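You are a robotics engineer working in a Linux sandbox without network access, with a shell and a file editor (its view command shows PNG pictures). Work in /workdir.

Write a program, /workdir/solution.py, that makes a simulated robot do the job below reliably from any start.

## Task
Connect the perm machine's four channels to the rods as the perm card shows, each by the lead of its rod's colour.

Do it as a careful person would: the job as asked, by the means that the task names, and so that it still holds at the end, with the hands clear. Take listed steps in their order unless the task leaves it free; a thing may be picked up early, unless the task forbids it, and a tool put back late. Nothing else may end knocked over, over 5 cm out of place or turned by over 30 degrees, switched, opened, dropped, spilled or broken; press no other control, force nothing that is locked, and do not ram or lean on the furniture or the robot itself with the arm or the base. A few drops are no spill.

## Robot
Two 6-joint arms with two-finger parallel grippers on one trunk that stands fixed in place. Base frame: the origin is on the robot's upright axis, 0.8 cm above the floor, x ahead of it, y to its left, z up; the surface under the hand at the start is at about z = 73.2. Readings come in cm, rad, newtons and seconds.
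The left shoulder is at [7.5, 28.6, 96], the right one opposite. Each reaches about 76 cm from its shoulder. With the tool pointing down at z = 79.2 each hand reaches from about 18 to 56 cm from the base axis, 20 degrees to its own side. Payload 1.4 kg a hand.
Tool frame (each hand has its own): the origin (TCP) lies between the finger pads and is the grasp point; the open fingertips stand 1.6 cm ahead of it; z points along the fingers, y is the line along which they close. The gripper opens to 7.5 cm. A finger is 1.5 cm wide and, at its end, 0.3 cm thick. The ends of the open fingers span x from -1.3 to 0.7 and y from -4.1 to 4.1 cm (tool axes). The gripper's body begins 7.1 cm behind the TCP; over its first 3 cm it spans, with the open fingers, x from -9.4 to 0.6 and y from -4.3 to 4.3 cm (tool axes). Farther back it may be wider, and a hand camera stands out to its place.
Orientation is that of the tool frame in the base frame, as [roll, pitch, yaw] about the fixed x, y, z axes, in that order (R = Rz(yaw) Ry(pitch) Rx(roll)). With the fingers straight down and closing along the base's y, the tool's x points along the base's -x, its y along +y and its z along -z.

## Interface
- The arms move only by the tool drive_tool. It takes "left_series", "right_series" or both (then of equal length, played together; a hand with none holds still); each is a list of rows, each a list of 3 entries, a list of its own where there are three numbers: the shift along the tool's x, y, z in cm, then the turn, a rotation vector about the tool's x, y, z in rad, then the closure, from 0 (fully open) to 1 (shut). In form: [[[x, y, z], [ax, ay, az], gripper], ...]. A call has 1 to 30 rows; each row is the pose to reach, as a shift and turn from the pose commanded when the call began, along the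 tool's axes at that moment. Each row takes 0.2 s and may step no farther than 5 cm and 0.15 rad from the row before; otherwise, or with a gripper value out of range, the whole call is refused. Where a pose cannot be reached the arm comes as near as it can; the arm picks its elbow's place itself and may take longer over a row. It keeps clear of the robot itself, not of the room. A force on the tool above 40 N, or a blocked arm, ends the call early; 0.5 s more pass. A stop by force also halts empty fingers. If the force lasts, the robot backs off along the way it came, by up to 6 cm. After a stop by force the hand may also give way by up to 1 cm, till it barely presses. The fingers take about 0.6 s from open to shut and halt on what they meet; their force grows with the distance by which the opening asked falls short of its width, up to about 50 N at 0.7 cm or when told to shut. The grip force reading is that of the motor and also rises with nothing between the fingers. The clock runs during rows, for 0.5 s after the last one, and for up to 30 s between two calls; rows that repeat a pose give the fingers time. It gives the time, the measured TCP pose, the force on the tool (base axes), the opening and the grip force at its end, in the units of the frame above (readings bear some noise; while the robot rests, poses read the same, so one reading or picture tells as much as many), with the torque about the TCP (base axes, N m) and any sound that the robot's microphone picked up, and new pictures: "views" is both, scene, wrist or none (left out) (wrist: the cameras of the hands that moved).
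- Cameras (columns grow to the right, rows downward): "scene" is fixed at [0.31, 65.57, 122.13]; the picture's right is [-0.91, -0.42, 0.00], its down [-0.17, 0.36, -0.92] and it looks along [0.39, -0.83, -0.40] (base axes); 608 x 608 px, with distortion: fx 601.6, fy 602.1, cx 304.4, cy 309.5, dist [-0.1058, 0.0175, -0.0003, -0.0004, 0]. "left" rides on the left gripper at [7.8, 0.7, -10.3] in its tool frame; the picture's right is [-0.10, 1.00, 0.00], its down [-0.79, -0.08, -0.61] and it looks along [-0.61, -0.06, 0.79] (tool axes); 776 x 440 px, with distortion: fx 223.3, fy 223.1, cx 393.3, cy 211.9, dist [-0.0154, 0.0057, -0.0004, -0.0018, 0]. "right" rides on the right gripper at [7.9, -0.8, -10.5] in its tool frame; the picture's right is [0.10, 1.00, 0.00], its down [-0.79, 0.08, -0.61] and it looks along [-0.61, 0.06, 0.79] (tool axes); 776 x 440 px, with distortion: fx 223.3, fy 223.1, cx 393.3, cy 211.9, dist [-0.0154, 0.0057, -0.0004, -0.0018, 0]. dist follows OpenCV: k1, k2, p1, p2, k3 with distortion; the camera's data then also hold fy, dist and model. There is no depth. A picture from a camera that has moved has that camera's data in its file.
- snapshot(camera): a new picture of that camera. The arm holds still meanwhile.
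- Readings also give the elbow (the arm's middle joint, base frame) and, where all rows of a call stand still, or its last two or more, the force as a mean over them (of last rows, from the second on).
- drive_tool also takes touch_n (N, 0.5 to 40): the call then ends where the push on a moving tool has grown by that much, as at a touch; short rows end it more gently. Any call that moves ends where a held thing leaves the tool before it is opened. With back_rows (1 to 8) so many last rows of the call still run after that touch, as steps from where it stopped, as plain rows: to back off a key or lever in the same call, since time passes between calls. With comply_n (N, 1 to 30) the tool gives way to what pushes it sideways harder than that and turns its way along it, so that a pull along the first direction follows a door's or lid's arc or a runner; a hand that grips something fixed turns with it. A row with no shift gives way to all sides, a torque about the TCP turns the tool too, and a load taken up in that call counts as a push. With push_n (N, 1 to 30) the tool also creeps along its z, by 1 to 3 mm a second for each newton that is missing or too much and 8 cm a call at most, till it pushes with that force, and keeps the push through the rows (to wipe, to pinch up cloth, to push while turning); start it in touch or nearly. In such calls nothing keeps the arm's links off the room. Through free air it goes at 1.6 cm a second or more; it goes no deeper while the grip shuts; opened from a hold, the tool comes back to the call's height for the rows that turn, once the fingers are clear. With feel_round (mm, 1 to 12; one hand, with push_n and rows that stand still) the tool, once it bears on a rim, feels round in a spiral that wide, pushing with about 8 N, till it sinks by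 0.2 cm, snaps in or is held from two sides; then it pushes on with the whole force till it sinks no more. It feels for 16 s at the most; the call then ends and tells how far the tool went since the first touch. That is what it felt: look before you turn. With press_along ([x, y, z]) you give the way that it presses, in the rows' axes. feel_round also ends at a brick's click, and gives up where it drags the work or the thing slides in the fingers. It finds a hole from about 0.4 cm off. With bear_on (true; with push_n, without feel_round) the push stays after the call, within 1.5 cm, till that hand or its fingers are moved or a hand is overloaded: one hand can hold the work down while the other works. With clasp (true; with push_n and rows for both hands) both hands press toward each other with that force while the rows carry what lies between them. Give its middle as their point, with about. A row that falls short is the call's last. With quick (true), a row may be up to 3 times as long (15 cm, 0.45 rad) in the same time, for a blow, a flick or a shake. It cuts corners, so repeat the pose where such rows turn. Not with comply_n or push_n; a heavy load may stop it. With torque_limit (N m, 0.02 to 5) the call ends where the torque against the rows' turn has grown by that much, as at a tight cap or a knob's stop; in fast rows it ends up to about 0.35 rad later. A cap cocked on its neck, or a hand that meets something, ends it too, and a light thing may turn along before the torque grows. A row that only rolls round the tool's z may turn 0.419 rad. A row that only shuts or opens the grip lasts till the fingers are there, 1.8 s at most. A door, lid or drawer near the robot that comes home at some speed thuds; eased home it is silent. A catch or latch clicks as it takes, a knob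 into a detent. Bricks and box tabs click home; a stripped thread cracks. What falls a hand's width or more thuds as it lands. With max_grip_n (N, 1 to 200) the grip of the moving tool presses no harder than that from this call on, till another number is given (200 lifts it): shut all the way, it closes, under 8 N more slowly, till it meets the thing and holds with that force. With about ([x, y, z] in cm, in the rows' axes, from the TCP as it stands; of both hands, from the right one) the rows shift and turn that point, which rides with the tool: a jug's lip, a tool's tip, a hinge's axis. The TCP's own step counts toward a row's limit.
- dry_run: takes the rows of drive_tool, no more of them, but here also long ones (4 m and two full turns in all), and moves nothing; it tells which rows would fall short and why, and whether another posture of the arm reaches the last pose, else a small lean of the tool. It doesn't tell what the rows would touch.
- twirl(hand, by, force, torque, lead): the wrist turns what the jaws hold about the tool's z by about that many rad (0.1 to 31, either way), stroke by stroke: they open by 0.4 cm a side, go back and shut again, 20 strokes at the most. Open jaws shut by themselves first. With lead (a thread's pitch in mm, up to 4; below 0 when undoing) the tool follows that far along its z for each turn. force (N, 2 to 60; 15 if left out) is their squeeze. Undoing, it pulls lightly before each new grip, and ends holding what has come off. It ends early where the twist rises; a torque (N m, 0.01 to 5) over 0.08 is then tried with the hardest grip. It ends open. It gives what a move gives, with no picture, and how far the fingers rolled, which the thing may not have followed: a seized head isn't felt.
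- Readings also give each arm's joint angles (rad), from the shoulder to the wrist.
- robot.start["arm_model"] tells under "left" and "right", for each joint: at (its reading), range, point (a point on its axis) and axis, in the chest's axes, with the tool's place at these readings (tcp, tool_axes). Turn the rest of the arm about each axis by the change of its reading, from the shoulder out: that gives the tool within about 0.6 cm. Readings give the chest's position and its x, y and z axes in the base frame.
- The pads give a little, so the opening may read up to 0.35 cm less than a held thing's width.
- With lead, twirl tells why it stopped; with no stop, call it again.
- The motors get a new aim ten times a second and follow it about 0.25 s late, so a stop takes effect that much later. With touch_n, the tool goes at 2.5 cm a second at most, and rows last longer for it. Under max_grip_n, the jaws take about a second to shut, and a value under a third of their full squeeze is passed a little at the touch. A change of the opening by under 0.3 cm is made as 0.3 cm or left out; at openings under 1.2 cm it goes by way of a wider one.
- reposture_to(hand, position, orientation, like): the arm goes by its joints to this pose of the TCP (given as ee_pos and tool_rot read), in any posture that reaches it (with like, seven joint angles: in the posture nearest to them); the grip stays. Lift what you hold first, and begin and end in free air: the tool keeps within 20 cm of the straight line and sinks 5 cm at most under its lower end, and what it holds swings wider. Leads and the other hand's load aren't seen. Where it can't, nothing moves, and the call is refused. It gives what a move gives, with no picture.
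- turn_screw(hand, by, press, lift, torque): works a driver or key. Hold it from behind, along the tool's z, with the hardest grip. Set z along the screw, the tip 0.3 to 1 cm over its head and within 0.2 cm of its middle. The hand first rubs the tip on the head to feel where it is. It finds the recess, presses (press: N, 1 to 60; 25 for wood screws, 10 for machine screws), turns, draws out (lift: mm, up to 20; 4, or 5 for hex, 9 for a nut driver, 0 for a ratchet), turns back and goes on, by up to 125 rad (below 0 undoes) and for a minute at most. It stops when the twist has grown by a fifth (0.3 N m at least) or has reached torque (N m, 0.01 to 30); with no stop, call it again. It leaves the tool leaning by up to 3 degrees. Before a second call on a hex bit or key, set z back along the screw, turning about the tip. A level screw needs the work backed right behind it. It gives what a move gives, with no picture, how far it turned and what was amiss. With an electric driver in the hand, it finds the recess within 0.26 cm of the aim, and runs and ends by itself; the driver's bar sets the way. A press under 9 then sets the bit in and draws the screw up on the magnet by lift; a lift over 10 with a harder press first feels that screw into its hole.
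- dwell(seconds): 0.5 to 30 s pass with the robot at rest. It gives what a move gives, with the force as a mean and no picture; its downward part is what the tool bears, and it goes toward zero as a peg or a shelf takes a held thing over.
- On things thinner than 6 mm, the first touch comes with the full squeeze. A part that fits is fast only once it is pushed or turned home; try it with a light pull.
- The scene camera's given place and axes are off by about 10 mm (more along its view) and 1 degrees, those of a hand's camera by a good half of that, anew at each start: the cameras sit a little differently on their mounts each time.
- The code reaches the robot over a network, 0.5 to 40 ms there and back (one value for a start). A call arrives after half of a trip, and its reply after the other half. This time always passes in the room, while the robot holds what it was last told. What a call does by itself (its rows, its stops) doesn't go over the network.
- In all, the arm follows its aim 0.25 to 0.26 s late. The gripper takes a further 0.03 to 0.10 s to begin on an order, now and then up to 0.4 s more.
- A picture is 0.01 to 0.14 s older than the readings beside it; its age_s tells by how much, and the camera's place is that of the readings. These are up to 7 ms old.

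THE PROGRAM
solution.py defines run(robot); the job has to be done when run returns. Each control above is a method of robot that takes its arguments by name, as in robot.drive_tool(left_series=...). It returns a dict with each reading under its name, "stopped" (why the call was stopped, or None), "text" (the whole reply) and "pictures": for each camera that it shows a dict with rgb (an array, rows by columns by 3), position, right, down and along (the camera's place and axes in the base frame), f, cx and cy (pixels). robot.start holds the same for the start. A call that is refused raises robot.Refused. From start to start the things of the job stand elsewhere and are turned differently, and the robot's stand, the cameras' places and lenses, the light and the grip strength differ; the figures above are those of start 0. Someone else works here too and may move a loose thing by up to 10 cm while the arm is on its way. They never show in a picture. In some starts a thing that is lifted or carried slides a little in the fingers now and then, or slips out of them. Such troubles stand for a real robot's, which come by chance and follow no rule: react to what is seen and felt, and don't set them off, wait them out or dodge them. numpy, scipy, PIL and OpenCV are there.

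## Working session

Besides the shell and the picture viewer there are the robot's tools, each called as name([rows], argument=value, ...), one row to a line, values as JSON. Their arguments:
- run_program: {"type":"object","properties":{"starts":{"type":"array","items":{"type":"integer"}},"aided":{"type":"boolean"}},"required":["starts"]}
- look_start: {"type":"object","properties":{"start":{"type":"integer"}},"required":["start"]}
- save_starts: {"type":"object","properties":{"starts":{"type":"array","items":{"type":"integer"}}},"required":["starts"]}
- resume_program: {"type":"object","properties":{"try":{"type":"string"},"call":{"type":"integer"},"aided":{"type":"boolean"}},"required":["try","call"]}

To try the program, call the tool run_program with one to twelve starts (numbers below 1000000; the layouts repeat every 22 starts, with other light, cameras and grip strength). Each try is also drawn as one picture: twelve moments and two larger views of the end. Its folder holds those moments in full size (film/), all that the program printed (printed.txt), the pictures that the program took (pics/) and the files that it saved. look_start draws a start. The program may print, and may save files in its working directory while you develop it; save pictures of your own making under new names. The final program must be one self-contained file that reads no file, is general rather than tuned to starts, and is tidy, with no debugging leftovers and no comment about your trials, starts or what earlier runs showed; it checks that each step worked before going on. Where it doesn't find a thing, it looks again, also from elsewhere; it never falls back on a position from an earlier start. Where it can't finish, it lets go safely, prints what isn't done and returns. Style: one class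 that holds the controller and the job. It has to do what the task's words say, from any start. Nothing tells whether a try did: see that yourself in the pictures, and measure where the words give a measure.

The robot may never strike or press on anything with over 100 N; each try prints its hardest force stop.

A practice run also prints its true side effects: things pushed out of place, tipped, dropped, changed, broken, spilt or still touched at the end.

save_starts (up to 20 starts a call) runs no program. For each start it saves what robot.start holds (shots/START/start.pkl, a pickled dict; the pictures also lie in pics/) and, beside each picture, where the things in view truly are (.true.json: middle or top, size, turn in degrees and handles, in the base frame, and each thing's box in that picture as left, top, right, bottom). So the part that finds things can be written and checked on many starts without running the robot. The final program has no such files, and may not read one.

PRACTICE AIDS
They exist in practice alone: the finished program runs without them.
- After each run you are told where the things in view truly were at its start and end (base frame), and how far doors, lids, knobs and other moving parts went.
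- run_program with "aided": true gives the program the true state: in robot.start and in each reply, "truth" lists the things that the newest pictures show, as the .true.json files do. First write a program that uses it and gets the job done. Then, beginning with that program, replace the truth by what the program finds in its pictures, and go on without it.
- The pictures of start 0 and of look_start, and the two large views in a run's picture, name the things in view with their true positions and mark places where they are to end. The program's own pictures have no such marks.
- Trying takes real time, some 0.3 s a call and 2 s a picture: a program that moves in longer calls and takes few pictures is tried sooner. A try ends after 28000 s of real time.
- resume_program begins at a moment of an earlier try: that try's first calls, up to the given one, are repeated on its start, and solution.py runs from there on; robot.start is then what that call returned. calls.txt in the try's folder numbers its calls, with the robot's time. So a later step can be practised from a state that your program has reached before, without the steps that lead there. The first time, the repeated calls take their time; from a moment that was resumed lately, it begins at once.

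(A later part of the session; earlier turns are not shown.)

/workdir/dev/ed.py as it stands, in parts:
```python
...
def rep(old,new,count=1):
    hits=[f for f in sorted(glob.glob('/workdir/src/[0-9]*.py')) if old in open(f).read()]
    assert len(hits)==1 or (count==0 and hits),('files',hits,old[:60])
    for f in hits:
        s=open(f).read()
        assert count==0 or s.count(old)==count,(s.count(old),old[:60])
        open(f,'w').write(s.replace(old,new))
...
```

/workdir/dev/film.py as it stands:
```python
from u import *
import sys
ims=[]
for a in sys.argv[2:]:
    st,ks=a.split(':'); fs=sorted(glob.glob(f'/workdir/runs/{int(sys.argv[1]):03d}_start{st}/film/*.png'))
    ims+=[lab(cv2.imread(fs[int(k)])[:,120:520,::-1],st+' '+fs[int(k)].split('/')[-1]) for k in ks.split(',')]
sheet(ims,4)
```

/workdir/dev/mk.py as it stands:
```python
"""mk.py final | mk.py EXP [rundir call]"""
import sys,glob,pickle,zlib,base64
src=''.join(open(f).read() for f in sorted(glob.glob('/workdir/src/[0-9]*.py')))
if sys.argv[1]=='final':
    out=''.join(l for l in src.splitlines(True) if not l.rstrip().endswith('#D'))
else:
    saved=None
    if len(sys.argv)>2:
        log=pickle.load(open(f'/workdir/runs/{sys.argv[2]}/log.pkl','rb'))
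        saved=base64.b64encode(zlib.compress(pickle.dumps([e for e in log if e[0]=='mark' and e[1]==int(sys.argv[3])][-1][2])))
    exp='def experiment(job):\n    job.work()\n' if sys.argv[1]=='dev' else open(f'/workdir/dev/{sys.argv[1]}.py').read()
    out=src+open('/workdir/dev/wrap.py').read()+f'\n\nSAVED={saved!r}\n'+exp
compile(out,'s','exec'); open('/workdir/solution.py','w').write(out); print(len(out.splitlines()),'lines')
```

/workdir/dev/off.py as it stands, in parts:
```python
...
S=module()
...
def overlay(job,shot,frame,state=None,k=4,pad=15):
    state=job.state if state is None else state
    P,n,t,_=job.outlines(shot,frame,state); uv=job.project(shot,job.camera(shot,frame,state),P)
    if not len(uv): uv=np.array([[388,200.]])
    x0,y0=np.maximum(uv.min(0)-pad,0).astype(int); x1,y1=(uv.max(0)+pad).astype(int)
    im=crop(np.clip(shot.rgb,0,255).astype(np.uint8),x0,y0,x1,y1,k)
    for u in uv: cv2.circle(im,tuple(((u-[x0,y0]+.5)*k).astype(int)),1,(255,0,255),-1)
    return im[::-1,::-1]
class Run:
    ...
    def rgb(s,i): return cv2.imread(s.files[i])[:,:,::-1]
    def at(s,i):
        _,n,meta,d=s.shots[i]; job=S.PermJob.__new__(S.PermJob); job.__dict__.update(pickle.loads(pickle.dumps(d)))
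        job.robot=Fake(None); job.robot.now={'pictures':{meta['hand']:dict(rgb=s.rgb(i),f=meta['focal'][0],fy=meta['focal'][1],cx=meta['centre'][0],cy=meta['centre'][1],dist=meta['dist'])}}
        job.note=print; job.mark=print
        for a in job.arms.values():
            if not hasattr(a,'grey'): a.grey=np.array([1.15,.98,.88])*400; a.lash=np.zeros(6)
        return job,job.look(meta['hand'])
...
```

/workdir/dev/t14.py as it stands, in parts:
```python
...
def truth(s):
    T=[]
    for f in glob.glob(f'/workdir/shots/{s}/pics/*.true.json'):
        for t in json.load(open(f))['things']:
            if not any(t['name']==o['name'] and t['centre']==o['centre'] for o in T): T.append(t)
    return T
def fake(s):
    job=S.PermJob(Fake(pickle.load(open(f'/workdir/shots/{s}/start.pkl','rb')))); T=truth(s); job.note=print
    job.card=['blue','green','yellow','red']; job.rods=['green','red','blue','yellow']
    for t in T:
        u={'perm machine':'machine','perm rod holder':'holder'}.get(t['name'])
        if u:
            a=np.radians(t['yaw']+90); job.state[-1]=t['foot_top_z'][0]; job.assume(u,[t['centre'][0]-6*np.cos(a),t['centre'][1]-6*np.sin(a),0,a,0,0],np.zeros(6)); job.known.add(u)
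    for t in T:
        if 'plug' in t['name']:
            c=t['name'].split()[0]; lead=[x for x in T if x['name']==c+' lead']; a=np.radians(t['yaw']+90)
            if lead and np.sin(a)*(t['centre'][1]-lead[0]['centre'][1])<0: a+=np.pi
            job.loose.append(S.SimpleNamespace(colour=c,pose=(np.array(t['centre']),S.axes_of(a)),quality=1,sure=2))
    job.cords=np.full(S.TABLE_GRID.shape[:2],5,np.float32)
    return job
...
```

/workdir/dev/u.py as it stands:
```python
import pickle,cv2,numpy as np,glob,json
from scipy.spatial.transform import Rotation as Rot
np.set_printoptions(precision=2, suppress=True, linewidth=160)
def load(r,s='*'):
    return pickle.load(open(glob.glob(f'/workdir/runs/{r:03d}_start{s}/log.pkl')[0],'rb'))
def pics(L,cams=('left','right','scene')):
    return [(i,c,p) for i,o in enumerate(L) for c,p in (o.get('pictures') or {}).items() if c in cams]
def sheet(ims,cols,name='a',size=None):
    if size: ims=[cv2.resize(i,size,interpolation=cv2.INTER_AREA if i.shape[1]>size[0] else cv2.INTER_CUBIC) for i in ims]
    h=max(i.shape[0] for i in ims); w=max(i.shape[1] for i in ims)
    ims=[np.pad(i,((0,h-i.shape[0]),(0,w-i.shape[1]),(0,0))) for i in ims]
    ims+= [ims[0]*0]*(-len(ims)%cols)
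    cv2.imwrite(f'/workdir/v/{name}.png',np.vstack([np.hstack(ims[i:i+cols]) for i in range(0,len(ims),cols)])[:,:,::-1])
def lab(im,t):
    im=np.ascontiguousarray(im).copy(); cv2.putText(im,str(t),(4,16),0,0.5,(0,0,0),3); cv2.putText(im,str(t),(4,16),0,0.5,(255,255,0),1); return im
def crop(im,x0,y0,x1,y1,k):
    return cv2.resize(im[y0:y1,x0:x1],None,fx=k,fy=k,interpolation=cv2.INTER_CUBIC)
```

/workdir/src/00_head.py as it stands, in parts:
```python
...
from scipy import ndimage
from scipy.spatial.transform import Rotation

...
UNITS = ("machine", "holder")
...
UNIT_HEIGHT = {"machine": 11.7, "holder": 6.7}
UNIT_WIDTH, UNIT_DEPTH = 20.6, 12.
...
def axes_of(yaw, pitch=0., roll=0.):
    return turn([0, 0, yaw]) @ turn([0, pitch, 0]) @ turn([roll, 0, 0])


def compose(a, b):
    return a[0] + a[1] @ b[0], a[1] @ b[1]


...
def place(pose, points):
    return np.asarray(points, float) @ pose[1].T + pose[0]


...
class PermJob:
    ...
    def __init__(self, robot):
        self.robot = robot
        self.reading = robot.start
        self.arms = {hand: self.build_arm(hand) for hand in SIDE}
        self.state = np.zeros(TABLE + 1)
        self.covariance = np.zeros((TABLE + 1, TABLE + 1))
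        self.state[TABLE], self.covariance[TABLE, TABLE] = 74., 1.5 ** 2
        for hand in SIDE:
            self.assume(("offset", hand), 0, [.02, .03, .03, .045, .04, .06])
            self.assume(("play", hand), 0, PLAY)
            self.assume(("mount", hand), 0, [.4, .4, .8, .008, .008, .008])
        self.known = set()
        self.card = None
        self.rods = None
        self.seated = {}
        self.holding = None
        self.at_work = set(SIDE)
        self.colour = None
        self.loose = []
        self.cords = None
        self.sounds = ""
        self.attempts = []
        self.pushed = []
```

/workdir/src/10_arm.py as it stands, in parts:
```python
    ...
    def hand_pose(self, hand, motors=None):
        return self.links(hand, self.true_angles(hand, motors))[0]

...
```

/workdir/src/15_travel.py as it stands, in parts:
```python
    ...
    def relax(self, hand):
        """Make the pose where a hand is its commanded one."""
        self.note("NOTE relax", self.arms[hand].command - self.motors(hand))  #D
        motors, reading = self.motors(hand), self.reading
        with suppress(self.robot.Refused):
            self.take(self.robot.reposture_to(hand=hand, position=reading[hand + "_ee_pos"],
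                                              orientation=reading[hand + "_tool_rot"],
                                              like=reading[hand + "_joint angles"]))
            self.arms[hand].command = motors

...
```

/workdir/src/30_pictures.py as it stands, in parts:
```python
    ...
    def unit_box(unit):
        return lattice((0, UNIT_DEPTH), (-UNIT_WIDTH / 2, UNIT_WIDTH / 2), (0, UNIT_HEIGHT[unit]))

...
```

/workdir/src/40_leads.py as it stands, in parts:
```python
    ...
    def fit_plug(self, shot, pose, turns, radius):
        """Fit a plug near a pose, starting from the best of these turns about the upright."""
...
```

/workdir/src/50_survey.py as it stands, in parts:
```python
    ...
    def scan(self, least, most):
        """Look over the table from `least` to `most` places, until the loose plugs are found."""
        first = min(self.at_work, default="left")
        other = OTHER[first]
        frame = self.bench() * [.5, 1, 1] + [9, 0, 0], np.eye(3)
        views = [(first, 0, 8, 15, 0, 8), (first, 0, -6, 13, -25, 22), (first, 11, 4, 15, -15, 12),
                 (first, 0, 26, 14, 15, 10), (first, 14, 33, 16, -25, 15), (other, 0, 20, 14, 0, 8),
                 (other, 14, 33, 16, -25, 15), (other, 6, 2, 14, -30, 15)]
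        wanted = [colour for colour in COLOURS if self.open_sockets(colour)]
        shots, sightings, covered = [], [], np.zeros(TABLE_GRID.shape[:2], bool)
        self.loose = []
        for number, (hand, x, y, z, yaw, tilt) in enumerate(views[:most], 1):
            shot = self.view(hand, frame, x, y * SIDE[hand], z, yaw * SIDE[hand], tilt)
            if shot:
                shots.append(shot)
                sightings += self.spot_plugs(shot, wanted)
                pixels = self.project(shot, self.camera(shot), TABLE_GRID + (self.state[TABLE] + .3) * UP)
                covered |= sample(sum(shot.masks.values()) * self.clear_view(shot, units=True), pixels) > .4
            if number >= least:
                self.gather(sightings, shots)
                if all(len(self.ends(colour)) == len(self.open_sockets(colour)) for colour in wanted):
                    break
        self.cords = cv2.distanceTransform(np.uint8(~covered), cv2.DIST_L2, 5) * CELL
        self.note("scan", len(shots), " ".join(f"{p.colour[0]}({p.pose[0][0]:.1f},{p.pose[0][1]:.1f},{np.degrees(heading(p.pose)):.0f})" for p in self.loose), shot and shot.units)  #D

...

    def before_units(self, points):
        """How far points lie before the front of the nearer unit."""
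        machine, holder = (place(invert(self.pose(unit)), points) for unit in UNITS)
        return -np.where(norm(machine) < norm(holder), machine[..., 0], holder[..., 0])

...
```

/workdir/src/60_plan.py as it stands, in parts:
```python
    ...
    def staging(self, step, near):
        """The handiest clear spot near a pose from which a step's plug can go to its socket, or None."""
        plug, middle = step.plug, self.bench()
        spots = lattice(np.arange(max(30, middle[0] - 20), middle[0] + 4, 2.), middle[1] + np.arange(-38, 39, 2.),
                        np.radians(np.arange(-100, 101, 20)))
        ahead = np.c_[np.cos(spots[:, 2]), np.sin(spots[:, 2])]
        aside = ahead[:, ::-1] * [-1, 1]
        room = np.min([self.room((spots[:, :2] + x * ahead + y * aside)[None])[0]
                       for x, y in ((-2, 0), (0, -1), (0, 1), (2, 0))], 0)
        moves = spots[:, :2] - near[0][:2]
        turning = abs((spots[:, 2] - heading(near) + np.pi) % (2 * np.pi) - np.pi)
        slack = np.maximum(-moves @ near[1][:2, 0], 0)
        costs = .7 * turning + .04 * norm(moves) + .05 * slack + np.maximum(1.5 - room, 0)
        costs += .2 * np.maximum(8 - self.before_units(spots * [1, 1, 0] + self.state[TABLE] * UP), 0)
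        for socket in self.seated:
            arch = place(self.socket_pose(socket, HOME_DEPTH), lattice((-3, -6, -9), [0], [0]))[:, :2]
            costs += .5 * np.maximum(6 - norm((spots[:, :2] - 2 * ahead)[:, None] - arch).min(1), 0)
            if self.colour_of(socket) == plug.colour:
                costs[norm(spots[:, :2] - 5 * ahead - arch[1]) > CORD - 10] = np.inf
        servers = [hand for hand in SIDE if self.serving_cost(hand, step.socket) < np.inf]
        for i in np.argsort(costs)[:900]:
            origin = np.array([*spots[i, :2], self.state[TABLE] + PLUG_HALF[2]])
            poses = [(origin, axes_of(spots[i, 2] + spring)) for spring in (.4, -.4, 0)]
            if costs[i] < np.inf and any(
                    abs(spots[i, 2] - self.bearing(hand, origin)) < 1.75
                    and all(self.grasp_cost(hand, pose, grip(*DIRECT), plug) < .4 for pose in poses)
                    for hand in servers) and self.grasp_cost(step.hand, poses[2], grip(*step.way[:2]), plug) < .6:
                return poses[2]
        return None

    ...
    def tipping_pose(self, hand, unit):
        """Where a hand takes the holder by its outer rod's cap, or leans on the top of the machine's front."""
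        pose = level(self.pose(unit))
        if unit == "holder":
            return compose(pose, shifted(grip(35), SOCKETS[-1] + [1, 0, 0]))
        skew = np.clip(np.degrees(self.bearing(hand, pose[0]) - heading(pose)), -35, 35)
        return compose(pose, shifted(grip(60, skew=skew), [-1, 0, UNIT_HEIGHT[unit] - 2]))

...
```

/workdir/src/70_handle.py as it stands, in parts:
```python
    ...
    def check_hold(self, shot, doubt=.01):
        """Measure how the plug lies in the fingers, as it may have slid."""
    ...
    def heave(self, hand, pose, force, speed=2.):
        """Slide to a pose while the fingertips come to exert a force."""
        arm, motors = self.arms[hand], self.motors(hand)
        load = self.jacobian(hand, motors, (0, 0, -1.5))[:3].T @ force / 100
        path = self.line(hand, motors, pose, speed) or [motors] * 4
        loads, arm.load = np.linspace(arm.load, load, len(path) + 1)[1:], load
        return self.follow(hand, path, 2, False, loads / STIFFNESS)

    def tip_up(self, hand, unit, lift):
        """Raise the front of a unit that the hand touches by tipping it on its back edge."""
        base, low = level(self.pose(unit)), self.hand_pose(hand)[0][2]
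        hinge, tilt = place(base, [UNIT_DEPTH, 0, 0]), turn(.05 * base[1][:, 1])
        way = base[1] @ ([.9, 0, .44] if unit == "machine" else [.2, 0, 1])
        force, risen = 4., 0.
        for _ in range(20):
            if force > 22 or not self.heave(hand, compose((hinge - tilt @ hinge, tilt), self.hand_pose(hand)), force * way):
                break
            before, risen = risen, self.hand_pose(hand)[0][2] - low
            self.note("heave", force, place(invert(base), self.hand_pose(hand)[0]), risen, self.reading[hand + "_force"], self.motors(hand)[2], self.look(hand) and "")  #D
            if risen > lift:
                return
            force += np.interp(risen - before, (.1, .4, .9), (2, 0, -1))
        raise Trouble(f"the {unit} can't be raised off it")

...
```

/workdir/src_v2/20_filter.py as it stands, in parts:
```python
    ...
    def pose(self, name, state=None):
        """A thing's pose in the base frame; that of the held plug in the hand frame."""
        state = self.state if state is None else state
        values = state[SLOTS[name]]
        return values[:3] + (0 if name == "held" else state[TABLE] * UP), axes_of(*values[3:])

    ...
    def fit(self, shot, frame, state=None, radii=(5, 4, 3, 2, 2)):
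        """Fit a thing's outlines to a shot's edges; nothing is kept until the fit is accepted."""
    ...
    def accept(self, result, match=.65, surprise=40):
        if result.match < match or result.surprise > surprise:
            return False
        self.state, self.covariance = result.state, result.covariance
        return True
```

View /workdir/v/a.png

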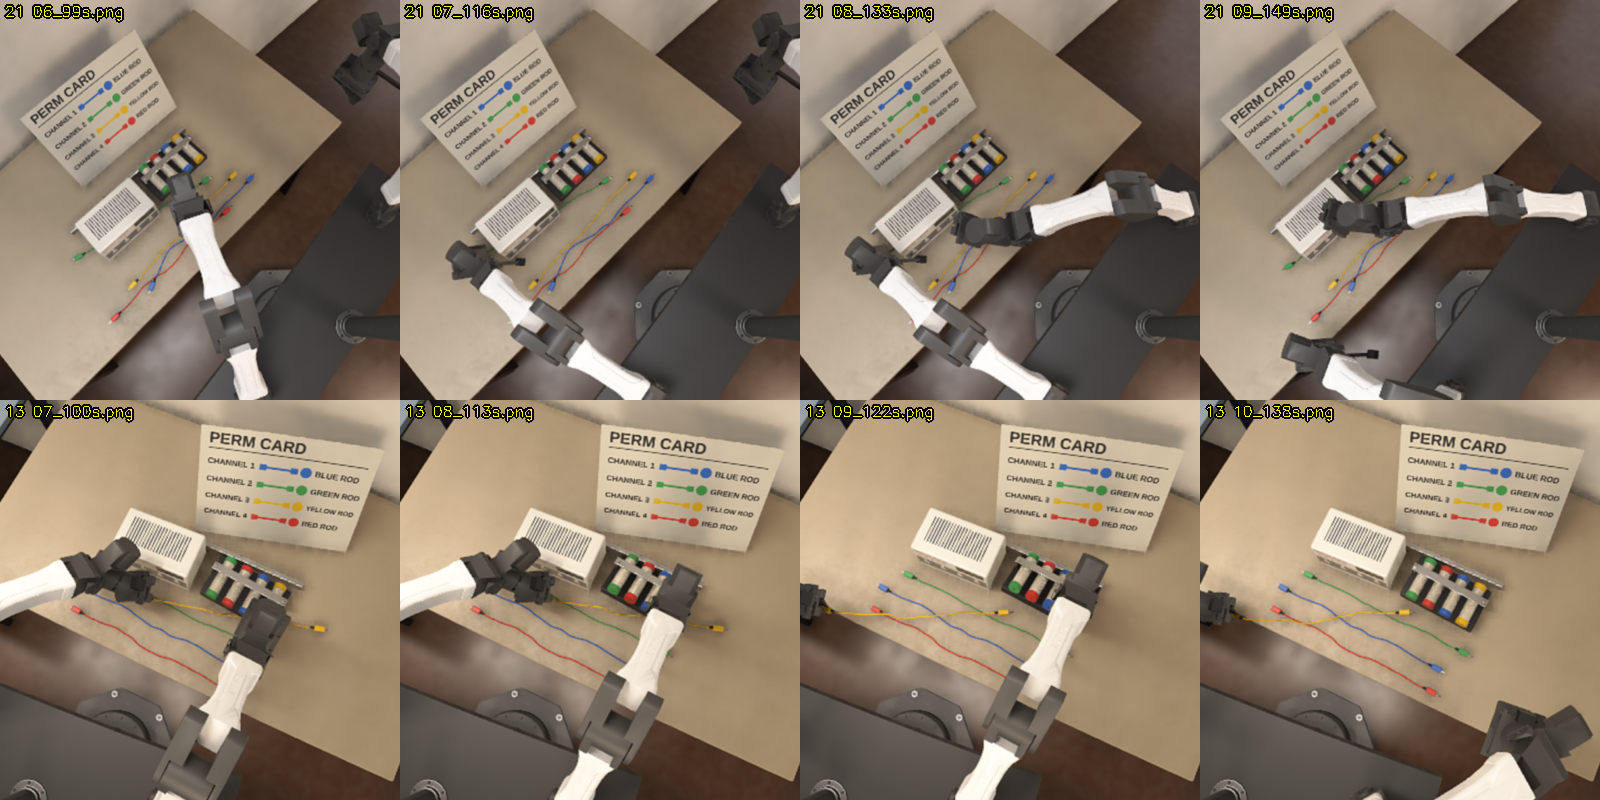

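```bash
cd /workdir/dev; cat off.py; cat > t21.py <<'E'
import pickle,numpy as np
np.set_printoptions(precision=3,suppress=True,linewidth=200)
log=pickle.load(open('/workdir/runs/015_start21/log.pkl','rb'))
for e in log:
    if e[0]=='move' and 58<=e[1]<=66:
        r=e[2]; print(e[1],r['right_ee_pos'],r['right_tool_rot'],r['right_joint angles'],r['right_force'],r['right_width'],'cmd',e[3]['right'][0], r['text'][:80].replace('\n',' '), r['left_ee_pos'], r['left_force'])
E
python t21.py; ls ../runs/015_start21/pics | tail -8
```

```text
from u import *
import types,time
def module():
    m=types.ModuleType('sol'); exec(compile(''.join(open(f).read() for f in sorted(glob.glob('/workdir/src/[0-9]*.py'))),'sol','exec'),m.__dict__); return m
S=module()
class Fake:
    def __init__(s,start): s.start=start
    def snapshot(s,camera): return s.now
def overlay(job,shot,frame,state=None,k=4,pad=15):
    state=job.state if state is None else state
    P,n,t,_=job.outlines(shot,frame,state); uv=job.project(shot,job.camera(shot,frame,state),P)
    if not len(uv): uv=np.array([[388,200.]])
    x0,y0=np.maximum(uv.min(0)-pad,0).astype(int); x1,y1=(uv.max(0)+pad).astype(int)
    im=crop(np.clip(shot.rgb,0,255).astype(np.uint8),x0,y0,x1,y1,k)
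    for u in uv: cv2.circle(im,tuple(((u-[x0,y0]+.5)*k).astype(int)),1,(255,0,255),-1)
    return im[::-1,::-1]
class Run:
    def __init__(s,r,st='*'):
        s.dir=sorted(glob.glob(f'/workdir/runs/{r:03d}_start{st}'))[0]; s.log=pickle.load(open(s.dir+'/log.pkl','rb'))
        s.shots=[e for e in s.log if e[0]=='shot']; s.moves=[e for e in s.log if e[0]=='move']
        fs=[f for f in glob.glob(s.dir+'/pics/*.png') if 'scene' not in f]
        s.files=sorted(fs,key=lambda f:int(f.split('/')[-1].split('_')[0]))[-len(s.shots):]
    def rgb(s,i): return cv2.imread(s.files[i])[:,:,::-1]
    def at(s,i):
        _,n,meta,d=s.shots[i]; job=S.PermJob.__new__(S.PermJob); job.__dict__.update(pickle.loads(pickle.dumps(d)))
        job.robot=Fake(None); job.robot.now={'pictures':{meta['hand']:dict(rgb=s.rgb(i),f=meta['focal'][0],fy=meta['focal'][1],cx=meta['centre'][0],cy=meta['centre'][1],dist=meta['dist'])}}
        job.note=print; job.mark=print
        for a in job.arms.values():
            if not hasattr(a,'grey'): a.grey=np.array([1.15,.98,.88])*400; a.lash=np.zeros(6)
        return job,job.look(meta['hand'])
    def show(s,idx,cols=6,box=None,k=2,name='a'):
        if box is None: sheet([lab(cv2.resize(s.rgb(i)[::-1,::-1],None,fx=k/4,fy=k/4,interpolation=cv2.INTER_AREA),i) for i in idx],cols,name)
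        else: sheet([lab(crop(np.ascontiguousarray(s.rgb(i)[::-1,::-1]),*box,k),i) for i in idx],cols,name)
NEAR=(310,180,470,320)
58 [50.47, 13.12, 90.03] [-3.031, 1.047, -2.546] [0.846, 0.778, 0.0, 1.389, -0.044, 1.897, 0.133] [-6.1, -6.9, -0.8] 0.0 cmd [ 0.853  0.803  1.367 -0.079  1.915  0.15 ] time_s: 132.8 left_ee_pos: [68.69, 31.79, 79.13] left_tool_rot: [-2.698, 0.559,  [68.69, 31.79, 79.13] [-1.1, -0.8, -4.7]
59 [53.5, 17.18, 90.52] [3.138, 1.127, -2.623] [0.845, 0.944, 0.0, 1.129, -0.037, 1.861, 0.143] [-5.8, -5.6, 0.4] 0.0 cmd [ 0.841  0.971  1.109 -0.028  1.852  0.134] time_s: 135.6 left_ee_pos: [68.69, 31.79, 79.13] left_tool_rot: [-2.698, 0.559,  [68.69, 31.79, 79.13] [-1.0, -0.2, -5.1]
61 [56.55, 17.64, 88.12] [3.136, 1.15, -2.618] [0.808, 1.086, 0.0, 0.976, -0.054, 1.826, 0.119] [-8.3, -8.0, 0.2] 0.0 cmd [ 0.804  1.115  0.949 -0.039  1.821  0.111] time_s: 138.5 left_ee_pos: [68.7, 31.79, 79.16] left_tool_rot: [-2.698, 0.559, - [68.7, 31.79, 79.16] [-0.9, -0.7, -4.1]
62 [56.55, 17.64, 88.12] [3.136, 1.15, -2.618] [0.808, 1.086, 0.0, 0.976, -0.054, 1.826, 0.119] [-9.1, -8.9, -0.4] 0.0 cmd [ 0.804  1.115  0.949 -0.039  1.821  0.111] time_s: 140.0 left_ee_pos: [68.7, 31.79, 79.16] left_tool_rot: [-2.698, 0.559, - [68.7, 31.79, 79.16] [-1.9, -0.1, -5.6]
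63 [59.5, 16.67, 92.23] [3.037, 1.211, -2.756] [0.768, 1.093, 0.0, 0.852, -0.003, 1.824, 0.136] [-9.8, -9.0, 0.1] 0.0 cmd [0.761 1.122 0.828 0.011 1.831 0.146] time_s: 141.8 left_ee_pos: [68.7, 31.79, 79.16] left_tool_rot: [-2.698, 0.559, - [68.7, 31.79, 79.16] [-1.7, -0.5, -5.3]
65 [59.5, 16.76, 92.32] [3.039, 1.213, -2.754] [0.768, 1.093, 0.0, 0.846, 0.0, 1.824, 0.134] [0.2, 1.1, 0.6] 0.0 cmd [0.761 1.122 0.828 0.011 1.831 0.146] time_s: 145.3 left_ee_pos: [56.29, 39.18, 83.1] left_tool_rot: [-2.93, 0.534, -2 [56.29, 39.18, 83.1] [0.4, 0.3, -0.5]
66 [59.49, 16.77, 92.33] [3.039, 1.213, -2.753] [0.77, 1.093, 0.0, 0.846, 0.0, 1.824, 0.134] [2.1, 1.5, 1.1] 0.0 cmd [0.761 1.122 0.828 0.011 1.831 0.146] time_s: 148.8 left_ee_pos: [38.08, 42.36, 83.05] left_tool_rot: [3.131, 0.429, - [38.08, 42.36, 83.05] [4.5, 1.5, -0.8]
085_right.json
085_right.png
099_left.json
099_left.png
101_left.json
101_left.png
103_left.json
103_left.png
```

```bash
cd /workdir/dev; ls ../shots/0 ../shots/0/pics; cat > t22.py <<'E'
import pickle,numpy as np,cv2,json,glob
tiles=[]
for s in range(22):
    st=pickle.load(open(f'/workdir/shots/{s}/start.pkl','rb'))
    tr={}
    pl=[]
    for f in glob.glob(f'/workdir/shots/{s}/pics/*.true.json'):
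        j=json.load(open(f)); j=j if isinstance(j,list) else j.get('things',j)
        for t in j:
            if 'plug' in t['name']: pl.append(t['middle'])
    z=np.mean([p[2] for p in pl])-.7
    X,Y=np.meshgrid(np.arange(110,5,-.5),np.arange(95,-95,-.5),indexing='ij')
    P=np.stack([X,Y,X*0+z],-1)
    out=np.zeros(X.shape+(3,),np.uint8)
    for cam in ('left','right','scene'):
        p=st['pictures'][cam]
        R=np.array([p['right'],p['down'],p['along']]).T
        q=(P-np.array(p['position']))@R
        x,y=q[...,0]/np.maximum(q[...,2],.1),q[...,1]/np.maximum(q[...,2],.1)
        r=np.minimum(x*x+y*y,3 if cam!='scene' else 1); g=1+p['dist'][0]*r+p['dist'][1]*r*r
        u,v=x*g*p['f']+p['cx'],y*g*p['f']+p['cy']
        im=cv2.remap(np.asarray(p['rgb']),np.float32(u),np.float32(v),cv2.INTER_LINEAR)
        ok=(u>0)&(v>0)&(u<p['rgb'].shape[1]-1)&(v<p['rgb'].shape[0]-1)
        out[ok]=im[ok]
    for p in pl: cv2.circle(out,(int((95-p[1])*2),int((110-p[0])*2)),3,(255,0,255),-1)
    cv2.putText(out,str(s),(5,18),0,.6,(255,255,0),2)
    tiles.append(out)
tiles+=[tiles[0]*0]*2
im=np.vstack([np.hstack(tiles[i:i+4]) for i in range(0,24,4)])
cv2.imwrite('/workdir/v/a.png',im[...,::-1])
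E
python t22.py
```

```text
../shots/0:
pics
start.pkl

../shots/0/pics:
000_left.json
000_left.png
000_left.true.json
000_right.json
000_right.png
000_right.true.json
000_scene.json
000_scene.png
000_scene.true.jsonTraceback (most recent call last):
  File "/workdir/dev/t22.py", line 10, in <module>
    if 'plug' in t['name']: pl.append(t['middle'])
                                      ~^^^^^^^^^^
KeyError: 'middle'
```

View /workdir/v/a.png

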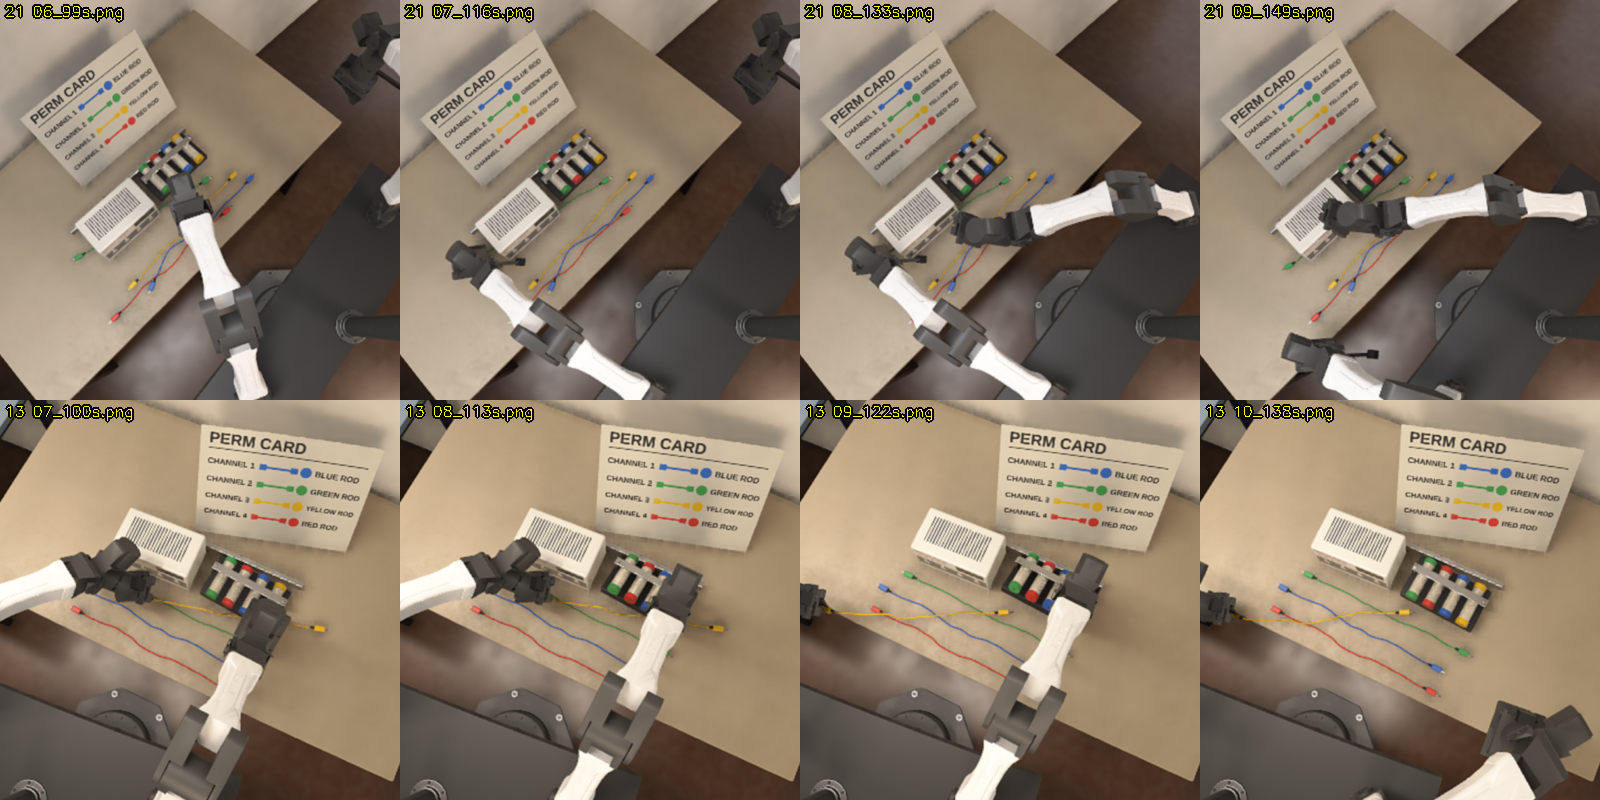

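```bash
cd /workdir/dev; python -c "
import json;j=json.load(open('/workdir/shots/0/pics/000_left.true.json'));print(str(j)[:700])"; sed -i "s/if 'plug' in t\['name'\]: pl.append(t\['middle'\])/if 'plug' in t['name']: pl.append([v for k,v in t.items() if 'middle' in k or 'top' in k][0])/" t22.py; python t22.py
```

```text
{'time_s': 0.0, 'things': [{'name': 'red lead', 'centre': [31.9, -18.0, 73.5], 'corners': [[34.9, -38.7, 73.9], [34.9, -38.7, 73.9], [28.6, 2.7, 73.9], [28.6, 2.7, 73.9]], 'top_z': 73.9, 'box': [137, 122, 366, 154]}, {'name': 'red plug', 'centre': [28.3, 5.0, 73.9], 'size': [1.4, 1.4, 5.2], 'yaw': -171.0, 'tilt': 90, 'foot_top_z': [73.2, 74.6], 'box': [366, 116, 398, 128]}, {'name': 'red plug', 'centre': [35.2, -41.0, 73.9], 'size': [1.4, 1.4, 5.2], 'yaw': -171.0, 'tilt': 90, 'foot_top_z': [73.2, 74.6], 'box': [110, 149, 139, 160]}, {'name': 'blue lead', 'centre': [33.8, -3.5, 73.5], 'corners': [[36.3, -24.2, 73.9], [36.3, -24.2, 73.9], [31.1, 17.2, 73.9], [31.1, 17.2, 73.9]], 'top_z': 73.9,Traceback (most recent call last):
  File "/workdir/dev/t22.py", line 11, in <module>
    z=np.mean([p[2] for p in pl])-.7
               ~^^^
IndexError: list index out of range
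```

```bash
cd /workdir/dev; sed -i "s/pl.append(\[v for k.*/pl.append(t['centre'])/" t22.py; python t22.py
```

```text
(no output)
```

View /workdir/v/a.png

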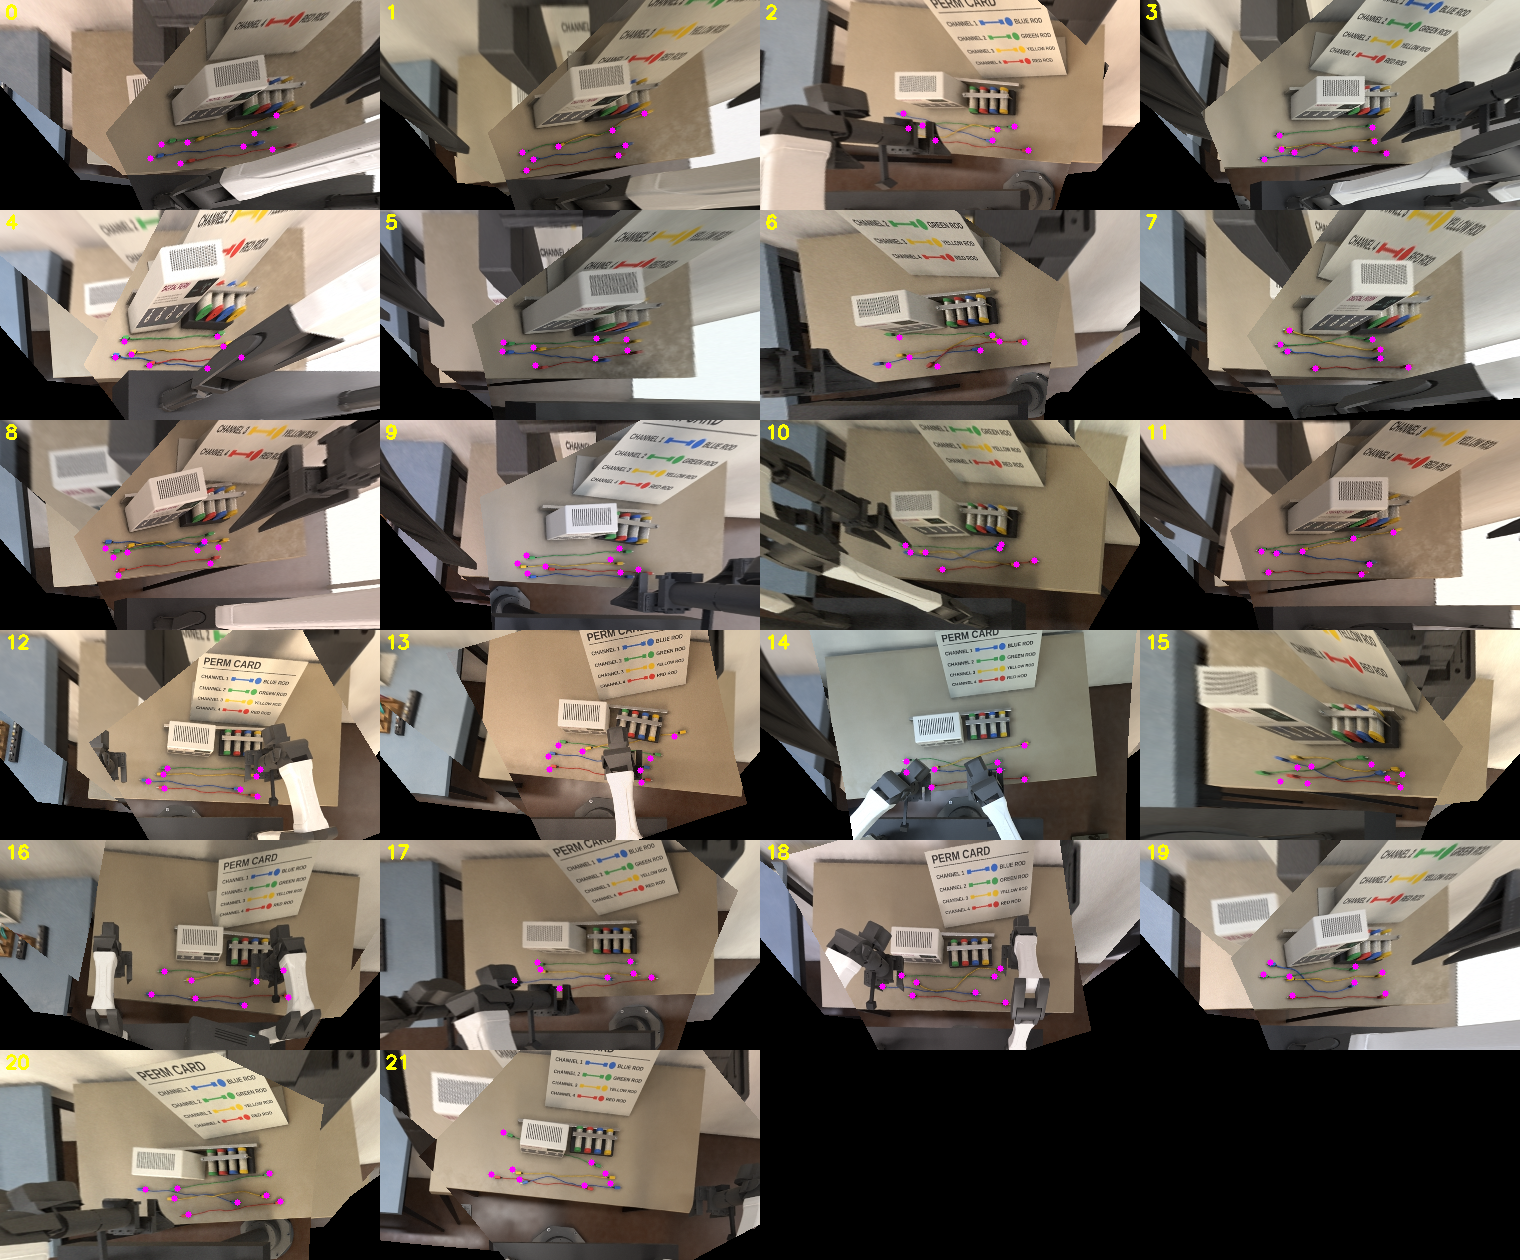

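```bash
cd /workdir/dev; cat ed.py; cat t14.py; cat > e1.py <<'E'
from ed import *
rep('00_head',"from scipy.spatial.transform","from scipy.spatial import ConvexHull\nfrom scipy.spatial.transform")
rep('00_head',"        self.cords = None\n","        self.cords = None\n        self.table_points = []\n")
rep('50_survey',"""        self.cords = cv2.distanceTransform""","""        self.table_points += [plug.pose[0] for plug in self.loose if plug.quality > .01]
        self.cords = cv2.distanceTransform""")
rep('50_survey',"    def before_units(self",'''    def on_table(self, points):
        """How far points lie within the part of the table's top where things have been seen to rest."""
        borne = np.vstack(self.table_points + [place(self.pose(unit), self.unit_box(unit)) for unit in UNITS])
        edges = ConvexHull(np.vstack([borne[:, :2] + beside for beside in ((0, 0), (3, 15), (3, -15))])).equations
        return -(points[:, :2] @ edges[:, :2].T + edges[:, 2]).max(1)

    def before_units(self''')
rep('60_plan',"""        for socket in self.seated:
            arch""","""        margin = self.on_table(spots)
        costs += np.where(margin > 0, .1 * np.maximum(4 - margin, 0), np.inf)
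        for socket in self.seated:
            arch""")
rep('60_plan',"[-1, 0, UNIT_HEIGHT[unit] - 2]","[.3, 0, UNIT_HEIGHT[unit] - 2]")
rep('70_handle','''        way = base[1] @ ([.9, 0, .44] if unit == "machine" else [.2, 0, 1])
        force, risen = 4., 0.
        for _ in range(20):
            if force > 22 or not self.heave(hand, compose((hinge - tilt @ hinge, tilt), self.hand_pose(hand)), force * way):
                break
''','''        slope = .4 if unit == "machine" else 1.4
        force, risen = 4., 0.
        for _ in range(24):
            way = base[1] @ axes_of(0, risen / UNIT_DEPTH - slope)[:, 0]
            further = compose((hinge - tilt @ hinge, tilt), self.hand_pose(hand))
            if force > 22 or not self.heave(hand, further, force * way):
                break
''')
E
python e1.py; python mk.py x4
```

```text
import glob
def rep(old,new,count=1):
    hits=[f for f in sorted(glob.glob('/workdir/src/[0-9]*.py')) if old in open(f).read()]
    assert len(hits)==1 or (count==0 and hits),('files',hits,old[:60])
    for f in hits:
        s=open(f).read()
        assert count==0 or s.count(old)==count,(s.count(old),old[:60])
        open(f,'w').write(s.replace(old,new))
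def method(name,text):
    import re
    hits=[f for f in sorted(glob.glob('/workdir/src/[0-9]*.py')) if f'    def {name}(' in open(f).read()]
    assert len(hits)==1,(name,hits)
    s=open(hits[0]).read()
    m=re.search(r'(    @staticmethod\n)?    def '+name+r'\(.*?\n(?=    def |    @|    # ---|\Z)',s,re.S)
    open(hits[0],'w').write(s[:m.start()]+(text.strip('\n')+'\n\n' if text.strip() else '')+s[m.end():])
from off import *
def truth(s):
    T=[]
    for f in glob.glob(f'/workdir/shots/{s}/pics/*.true.json'):
        for t in json.load(open(f))['things']:
            if not any(t['name']==o['name'] and t['centre']==o['centre'] for o in T): T.append(t)
    return T
def fake(s):
    job=S.PermJob(Fake(pickle.load(open(f'/workdir/shots/{s}/start.pkl','rb')))); T=truth(s); job.note=print
    job.card=['blue','green','yellow','red']; job.rods=['green','red','blue','yellow']
    for t in T:
        u={'perm machine':'machine','perm rod holder':'holder'}.get(t['name'])
        if u:
            a=np.radians(t['yaw']+90); job.state[-1]=t['foot_top_z'][0]; job.assume(u,[t['centre'][0]-6*np.cos(a),t['centre'][1]-6*np.sin(a),0,a,0,0],np.zeros(6)); job.known.add(u)
    for t in T:
        if 'plug' in t['name']:
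            c=t['name'].split()[0]; lead=[x for x in T if x['name']==c+' lead']; a=np.radians(t['yaw']+90)
            if lead and np.sin(a)*(t['centre'][1]-lead[0]['centre'][1])<0: a+=np.pi
            job.loose.append(S.SimpleNamespace(colour=c,pose=(np.array(t['centre']),S.axes_of(a)),quality=1,sure=2))
    job.cords=np.full(S.TABLE_GRID.shape[:2],5,np.float32)
    return job
if __name__=='__main__':
  for s in range(22):
    job=fake(s); o=[]
    if len(job.known)<2: print(s,'unit missing'); continue
    for p in job.loose:
        st=[x for e in job.ends(p.colour) if e[0] is p for x in job.options(*e)]
        b=min(st,key=lambda x:x.cost) if st else None
        o.append(f"{p.colour[0]}{p.pose[0][0]:.0f},{p.pose[0][1]:.0f}:"+('NONE' if b is None else b.hand[0].upper()+('d' if b.way[0]==45 else 'r')+f'{b.cost:.1f}'))
    t=time.time(); c=job.choose()
    print(s,job.pose('machine')[0][:2].round(),job.pose('holder')[0][:2].round(),*o,(c.plug.colour,c.hand,c.way,c.spot and c.spot[0][:2]),round(time.time()-t,1),''.join(str(sum((job.serving_cost(h,(u,i))<99)*k for h,k in (('left',1),('right',2)))) for u in S.UNITS for i in range(4)))
1681 linesTraceback (most recent call last):
  File "/workdir/dev/e1.py", line 2, in <module>
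    rep('00_head',"from scipy.spatial.transform","from scipy.spatial import ConvexHull\nfrom scipy.spatial.transform")
    ~~~^^^^^^^^^^^^^^^^^^^^^^^^^^^^^^^^^^^^^^^^^^^^^^^^^^^^^^^^^^^^^^^^^^^^^^^^^^^^^^^^^^^^^^^^^^^^^^^^^^^^^^^^^^^^^^^
  File "/workdir/dev/ed.py", line 4, in rep
    assert len(hits)==1 or (count==0 and hits),('files',hits,old[:60])
           ^^^^^^^^^^^^^^^^^^^^^^^^^^^^^^^^^^^
AssertionError: ('files', [], '00_head')
```

run_program(starts=[21])

```text
start 21: the program ran to its end; ended at 189 s after 82 calls; force stops 0; side effects: none; picture: runs/016_start21/film.png
truly, at the start (base frame, cm): red lead middle [45.5, 16.1, 75.2]; red plug middle [47.9, 39.2, 75.6], turned 174.0 degrees; red plug middle [42.5, -7.0, 75.6], turned 171.0 degrees; blue lead middle [45.6, 2.9, 75.2]; blue plug middle [45.4, 25.5, 75.6], turned -164.0 degrees; blue plug middle [43.1, -20.2, 75.6], turned 177.0 degrees; yellow lead middle [49.2, 5.6, 75.2]; yellow plug middle [50.1, 28.9, 75.6], turned 177.0 degrees; yellow plug middle [48.1, -17.7, 75.6], turned 177.0 degrees; green lead middle [61.5, 11.2, 75.2]; green plug middle [69.0, 33.2, 75.7], turned 161.0 degrees; green plug middle [53.8, -10.8, 75.6], turned 162.0 degrees
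truly, at the end (base frame, cm): red lead middle [45.5, 16.1, 75.2]; red plug middle [47.9, 39.2, 75.6], turned 174.0 degrees; red plug middle [42.5, -7.0, 75.6], turned 171.0 degrees; blue lead middle [45.6, 2.9, 75.2]; blue plug middle [45.4, 25.5, 75.6], turned -164.0 degrees; blue plug middle [43.1, -20.2, 75.6], turned 177.0 degrees; yellow lead middle [49.2, 5.6, 75.2]; yellow plug middle [50.1, 28.9, 75.6], turned 177.0 degrees; yellow plug middle [48.1, -17.7, 75.6], turned 177.0 degrees; green lead middle [61.4, 11.2, 75.3]; green plug middle [68.1, 32.8, 75.9], turned 154.0 degrees; green plug middle [53.8, -10.8, 75.6], turned 162.0 degrees; perm machine middle [65.1, 16.5, 80.9], turned -98.0 degrees; perm rod holder middle [65.3, -7.5, 78.3], turned -96.0 degrees; perm card middle [90.8, -6.1, 88.2], turned -97.0 degrees
```

```bash
cd /workdir; for s in 21; do echo == $s; sed -n '/surveyed/,$p' runs/016_start$s/notes.txt | cut -c1-200; done; cd dev; python film.py 16 21:7,8,9,10
```

```text
== 21
[c28 p12 63s] MARK surveyed
[c43 p19 101s] scan 7 r(48.8,37.3,82) b(41.5,-21.5,-95) r(41.6,-8.3,-102) b(45.8,23.5,102) y(46.5,-19.2,-96) y(50.6,26.8,86) g(52.7,-12.7,-113) g(68.8,30.1,46) ['machine']
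[c43 p19 101s] STEP ('green', 'left', (35, False, -20, -30)) ('machine', 1) -13.11 [68.82 30.14 74.7 ] (array([38.68, 40.94, 74.72]), 40)
[c45 p20 110s] hover [ 0.66  0.06 -0.21] 21.17
[c47 p21 113s] hover [ 0.04  0.43 -0.04] 0.24
[c47 p21 113s] finger place 0.00 0
[c49 p22 115s] plug 55 0.87 1.77 [69.58 30.68  0.35  1.18 -0.02  0.  ]
[c50 p22 118s] settle [-0.06  0.01  0.48]
[c52 p22 121s] settle [ 0.12 -0.33  0.53]
[c54 p22 124s] settle [-0.09  0.22  0.46]
[c55 p22 126s] width 1.26 55.10
[c57 p23 129s] held 59 0.49 0.93 [-0.77 -0.03 -1.83 -0.    0.41 -0.01] 1.26
[c57 p23 129s] HELD again 27 0.56 0.33 [-0.79 -0.02 -1.76  0.    0.41 -0.  ] 1.26
[c60 p24 138s] MARK at unit
[c61 p24 141s] settle [-0.02  0.23  0.1 ]
[c64 p25 144s] heave 4.00 [ 0.56 -0.88 14.23] 3.57 [-8.3, -8.4, 0.0] 0.83 
[c65 p25 147s] STOP stopped in row 9 (left hand): the held thing left the tool; the commanded pose is now the measured one []
[c67 p26 152s] drawn [39.11 41.18 82.99] [38.68 40.62 80.45] 
[c82 p29 189s] scan 3 r(41.6,-8.3,-103) b(45.9,23.8,100) y(50.6,26.9,85) y(46.7,-19.3,-92) b(41.7,-21.7,-94) g(52.7,-12.6,-108) r(48.8,37.4,81) ['machine', 'holder']
```

```bash
cd /workdir/dev; sed -i -E "s/^rep\('[0-9]+_[a-z]+',/rep(/" e1.py; python e1.py; cat > t23.py <<'E'
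from off import *
r=Run(16,21); ims=[]
for i,fr in ((20,'plug'),(21,'plug'),(22,'plug'),(23,'held')):
    job,shot=r.at(i); nxt=r.shots[i+1][3]['state']; st=job.state.copy()
    if i<22:
        job.accept(job.fit_plug(shot,job.attempts[-1][0].plug.pose,np.arange(-3,4)*.2,2),.6); st=job.state
    elif i==22: st=job.fit(shot,'plug',radii=S.WIDE_SEARCH).state
    else: job.check_hold(shot,.15); st=job.state
    ims.append(cv2.resize(overlay(job,shot,fr,st,6,25),(500,500)))
ims+= [cv2.resize(r.rgb(i)[::-1,::-1][:,168:608],(500,500)) for i in (24,25)]
sheet(ims,3,'a')
E
python t23.py
```

```text
held 59 0.4915254237288136 0.9065083461848816 [-0.77 -0.03 -1.84 -0.    0.41 -0.01] 1.26
HELD again 27 0.5555555555555556 0.31221996600661184 [-0.79 -0.02 -1.76  0.    0.41 -0.  ] 1.26
```

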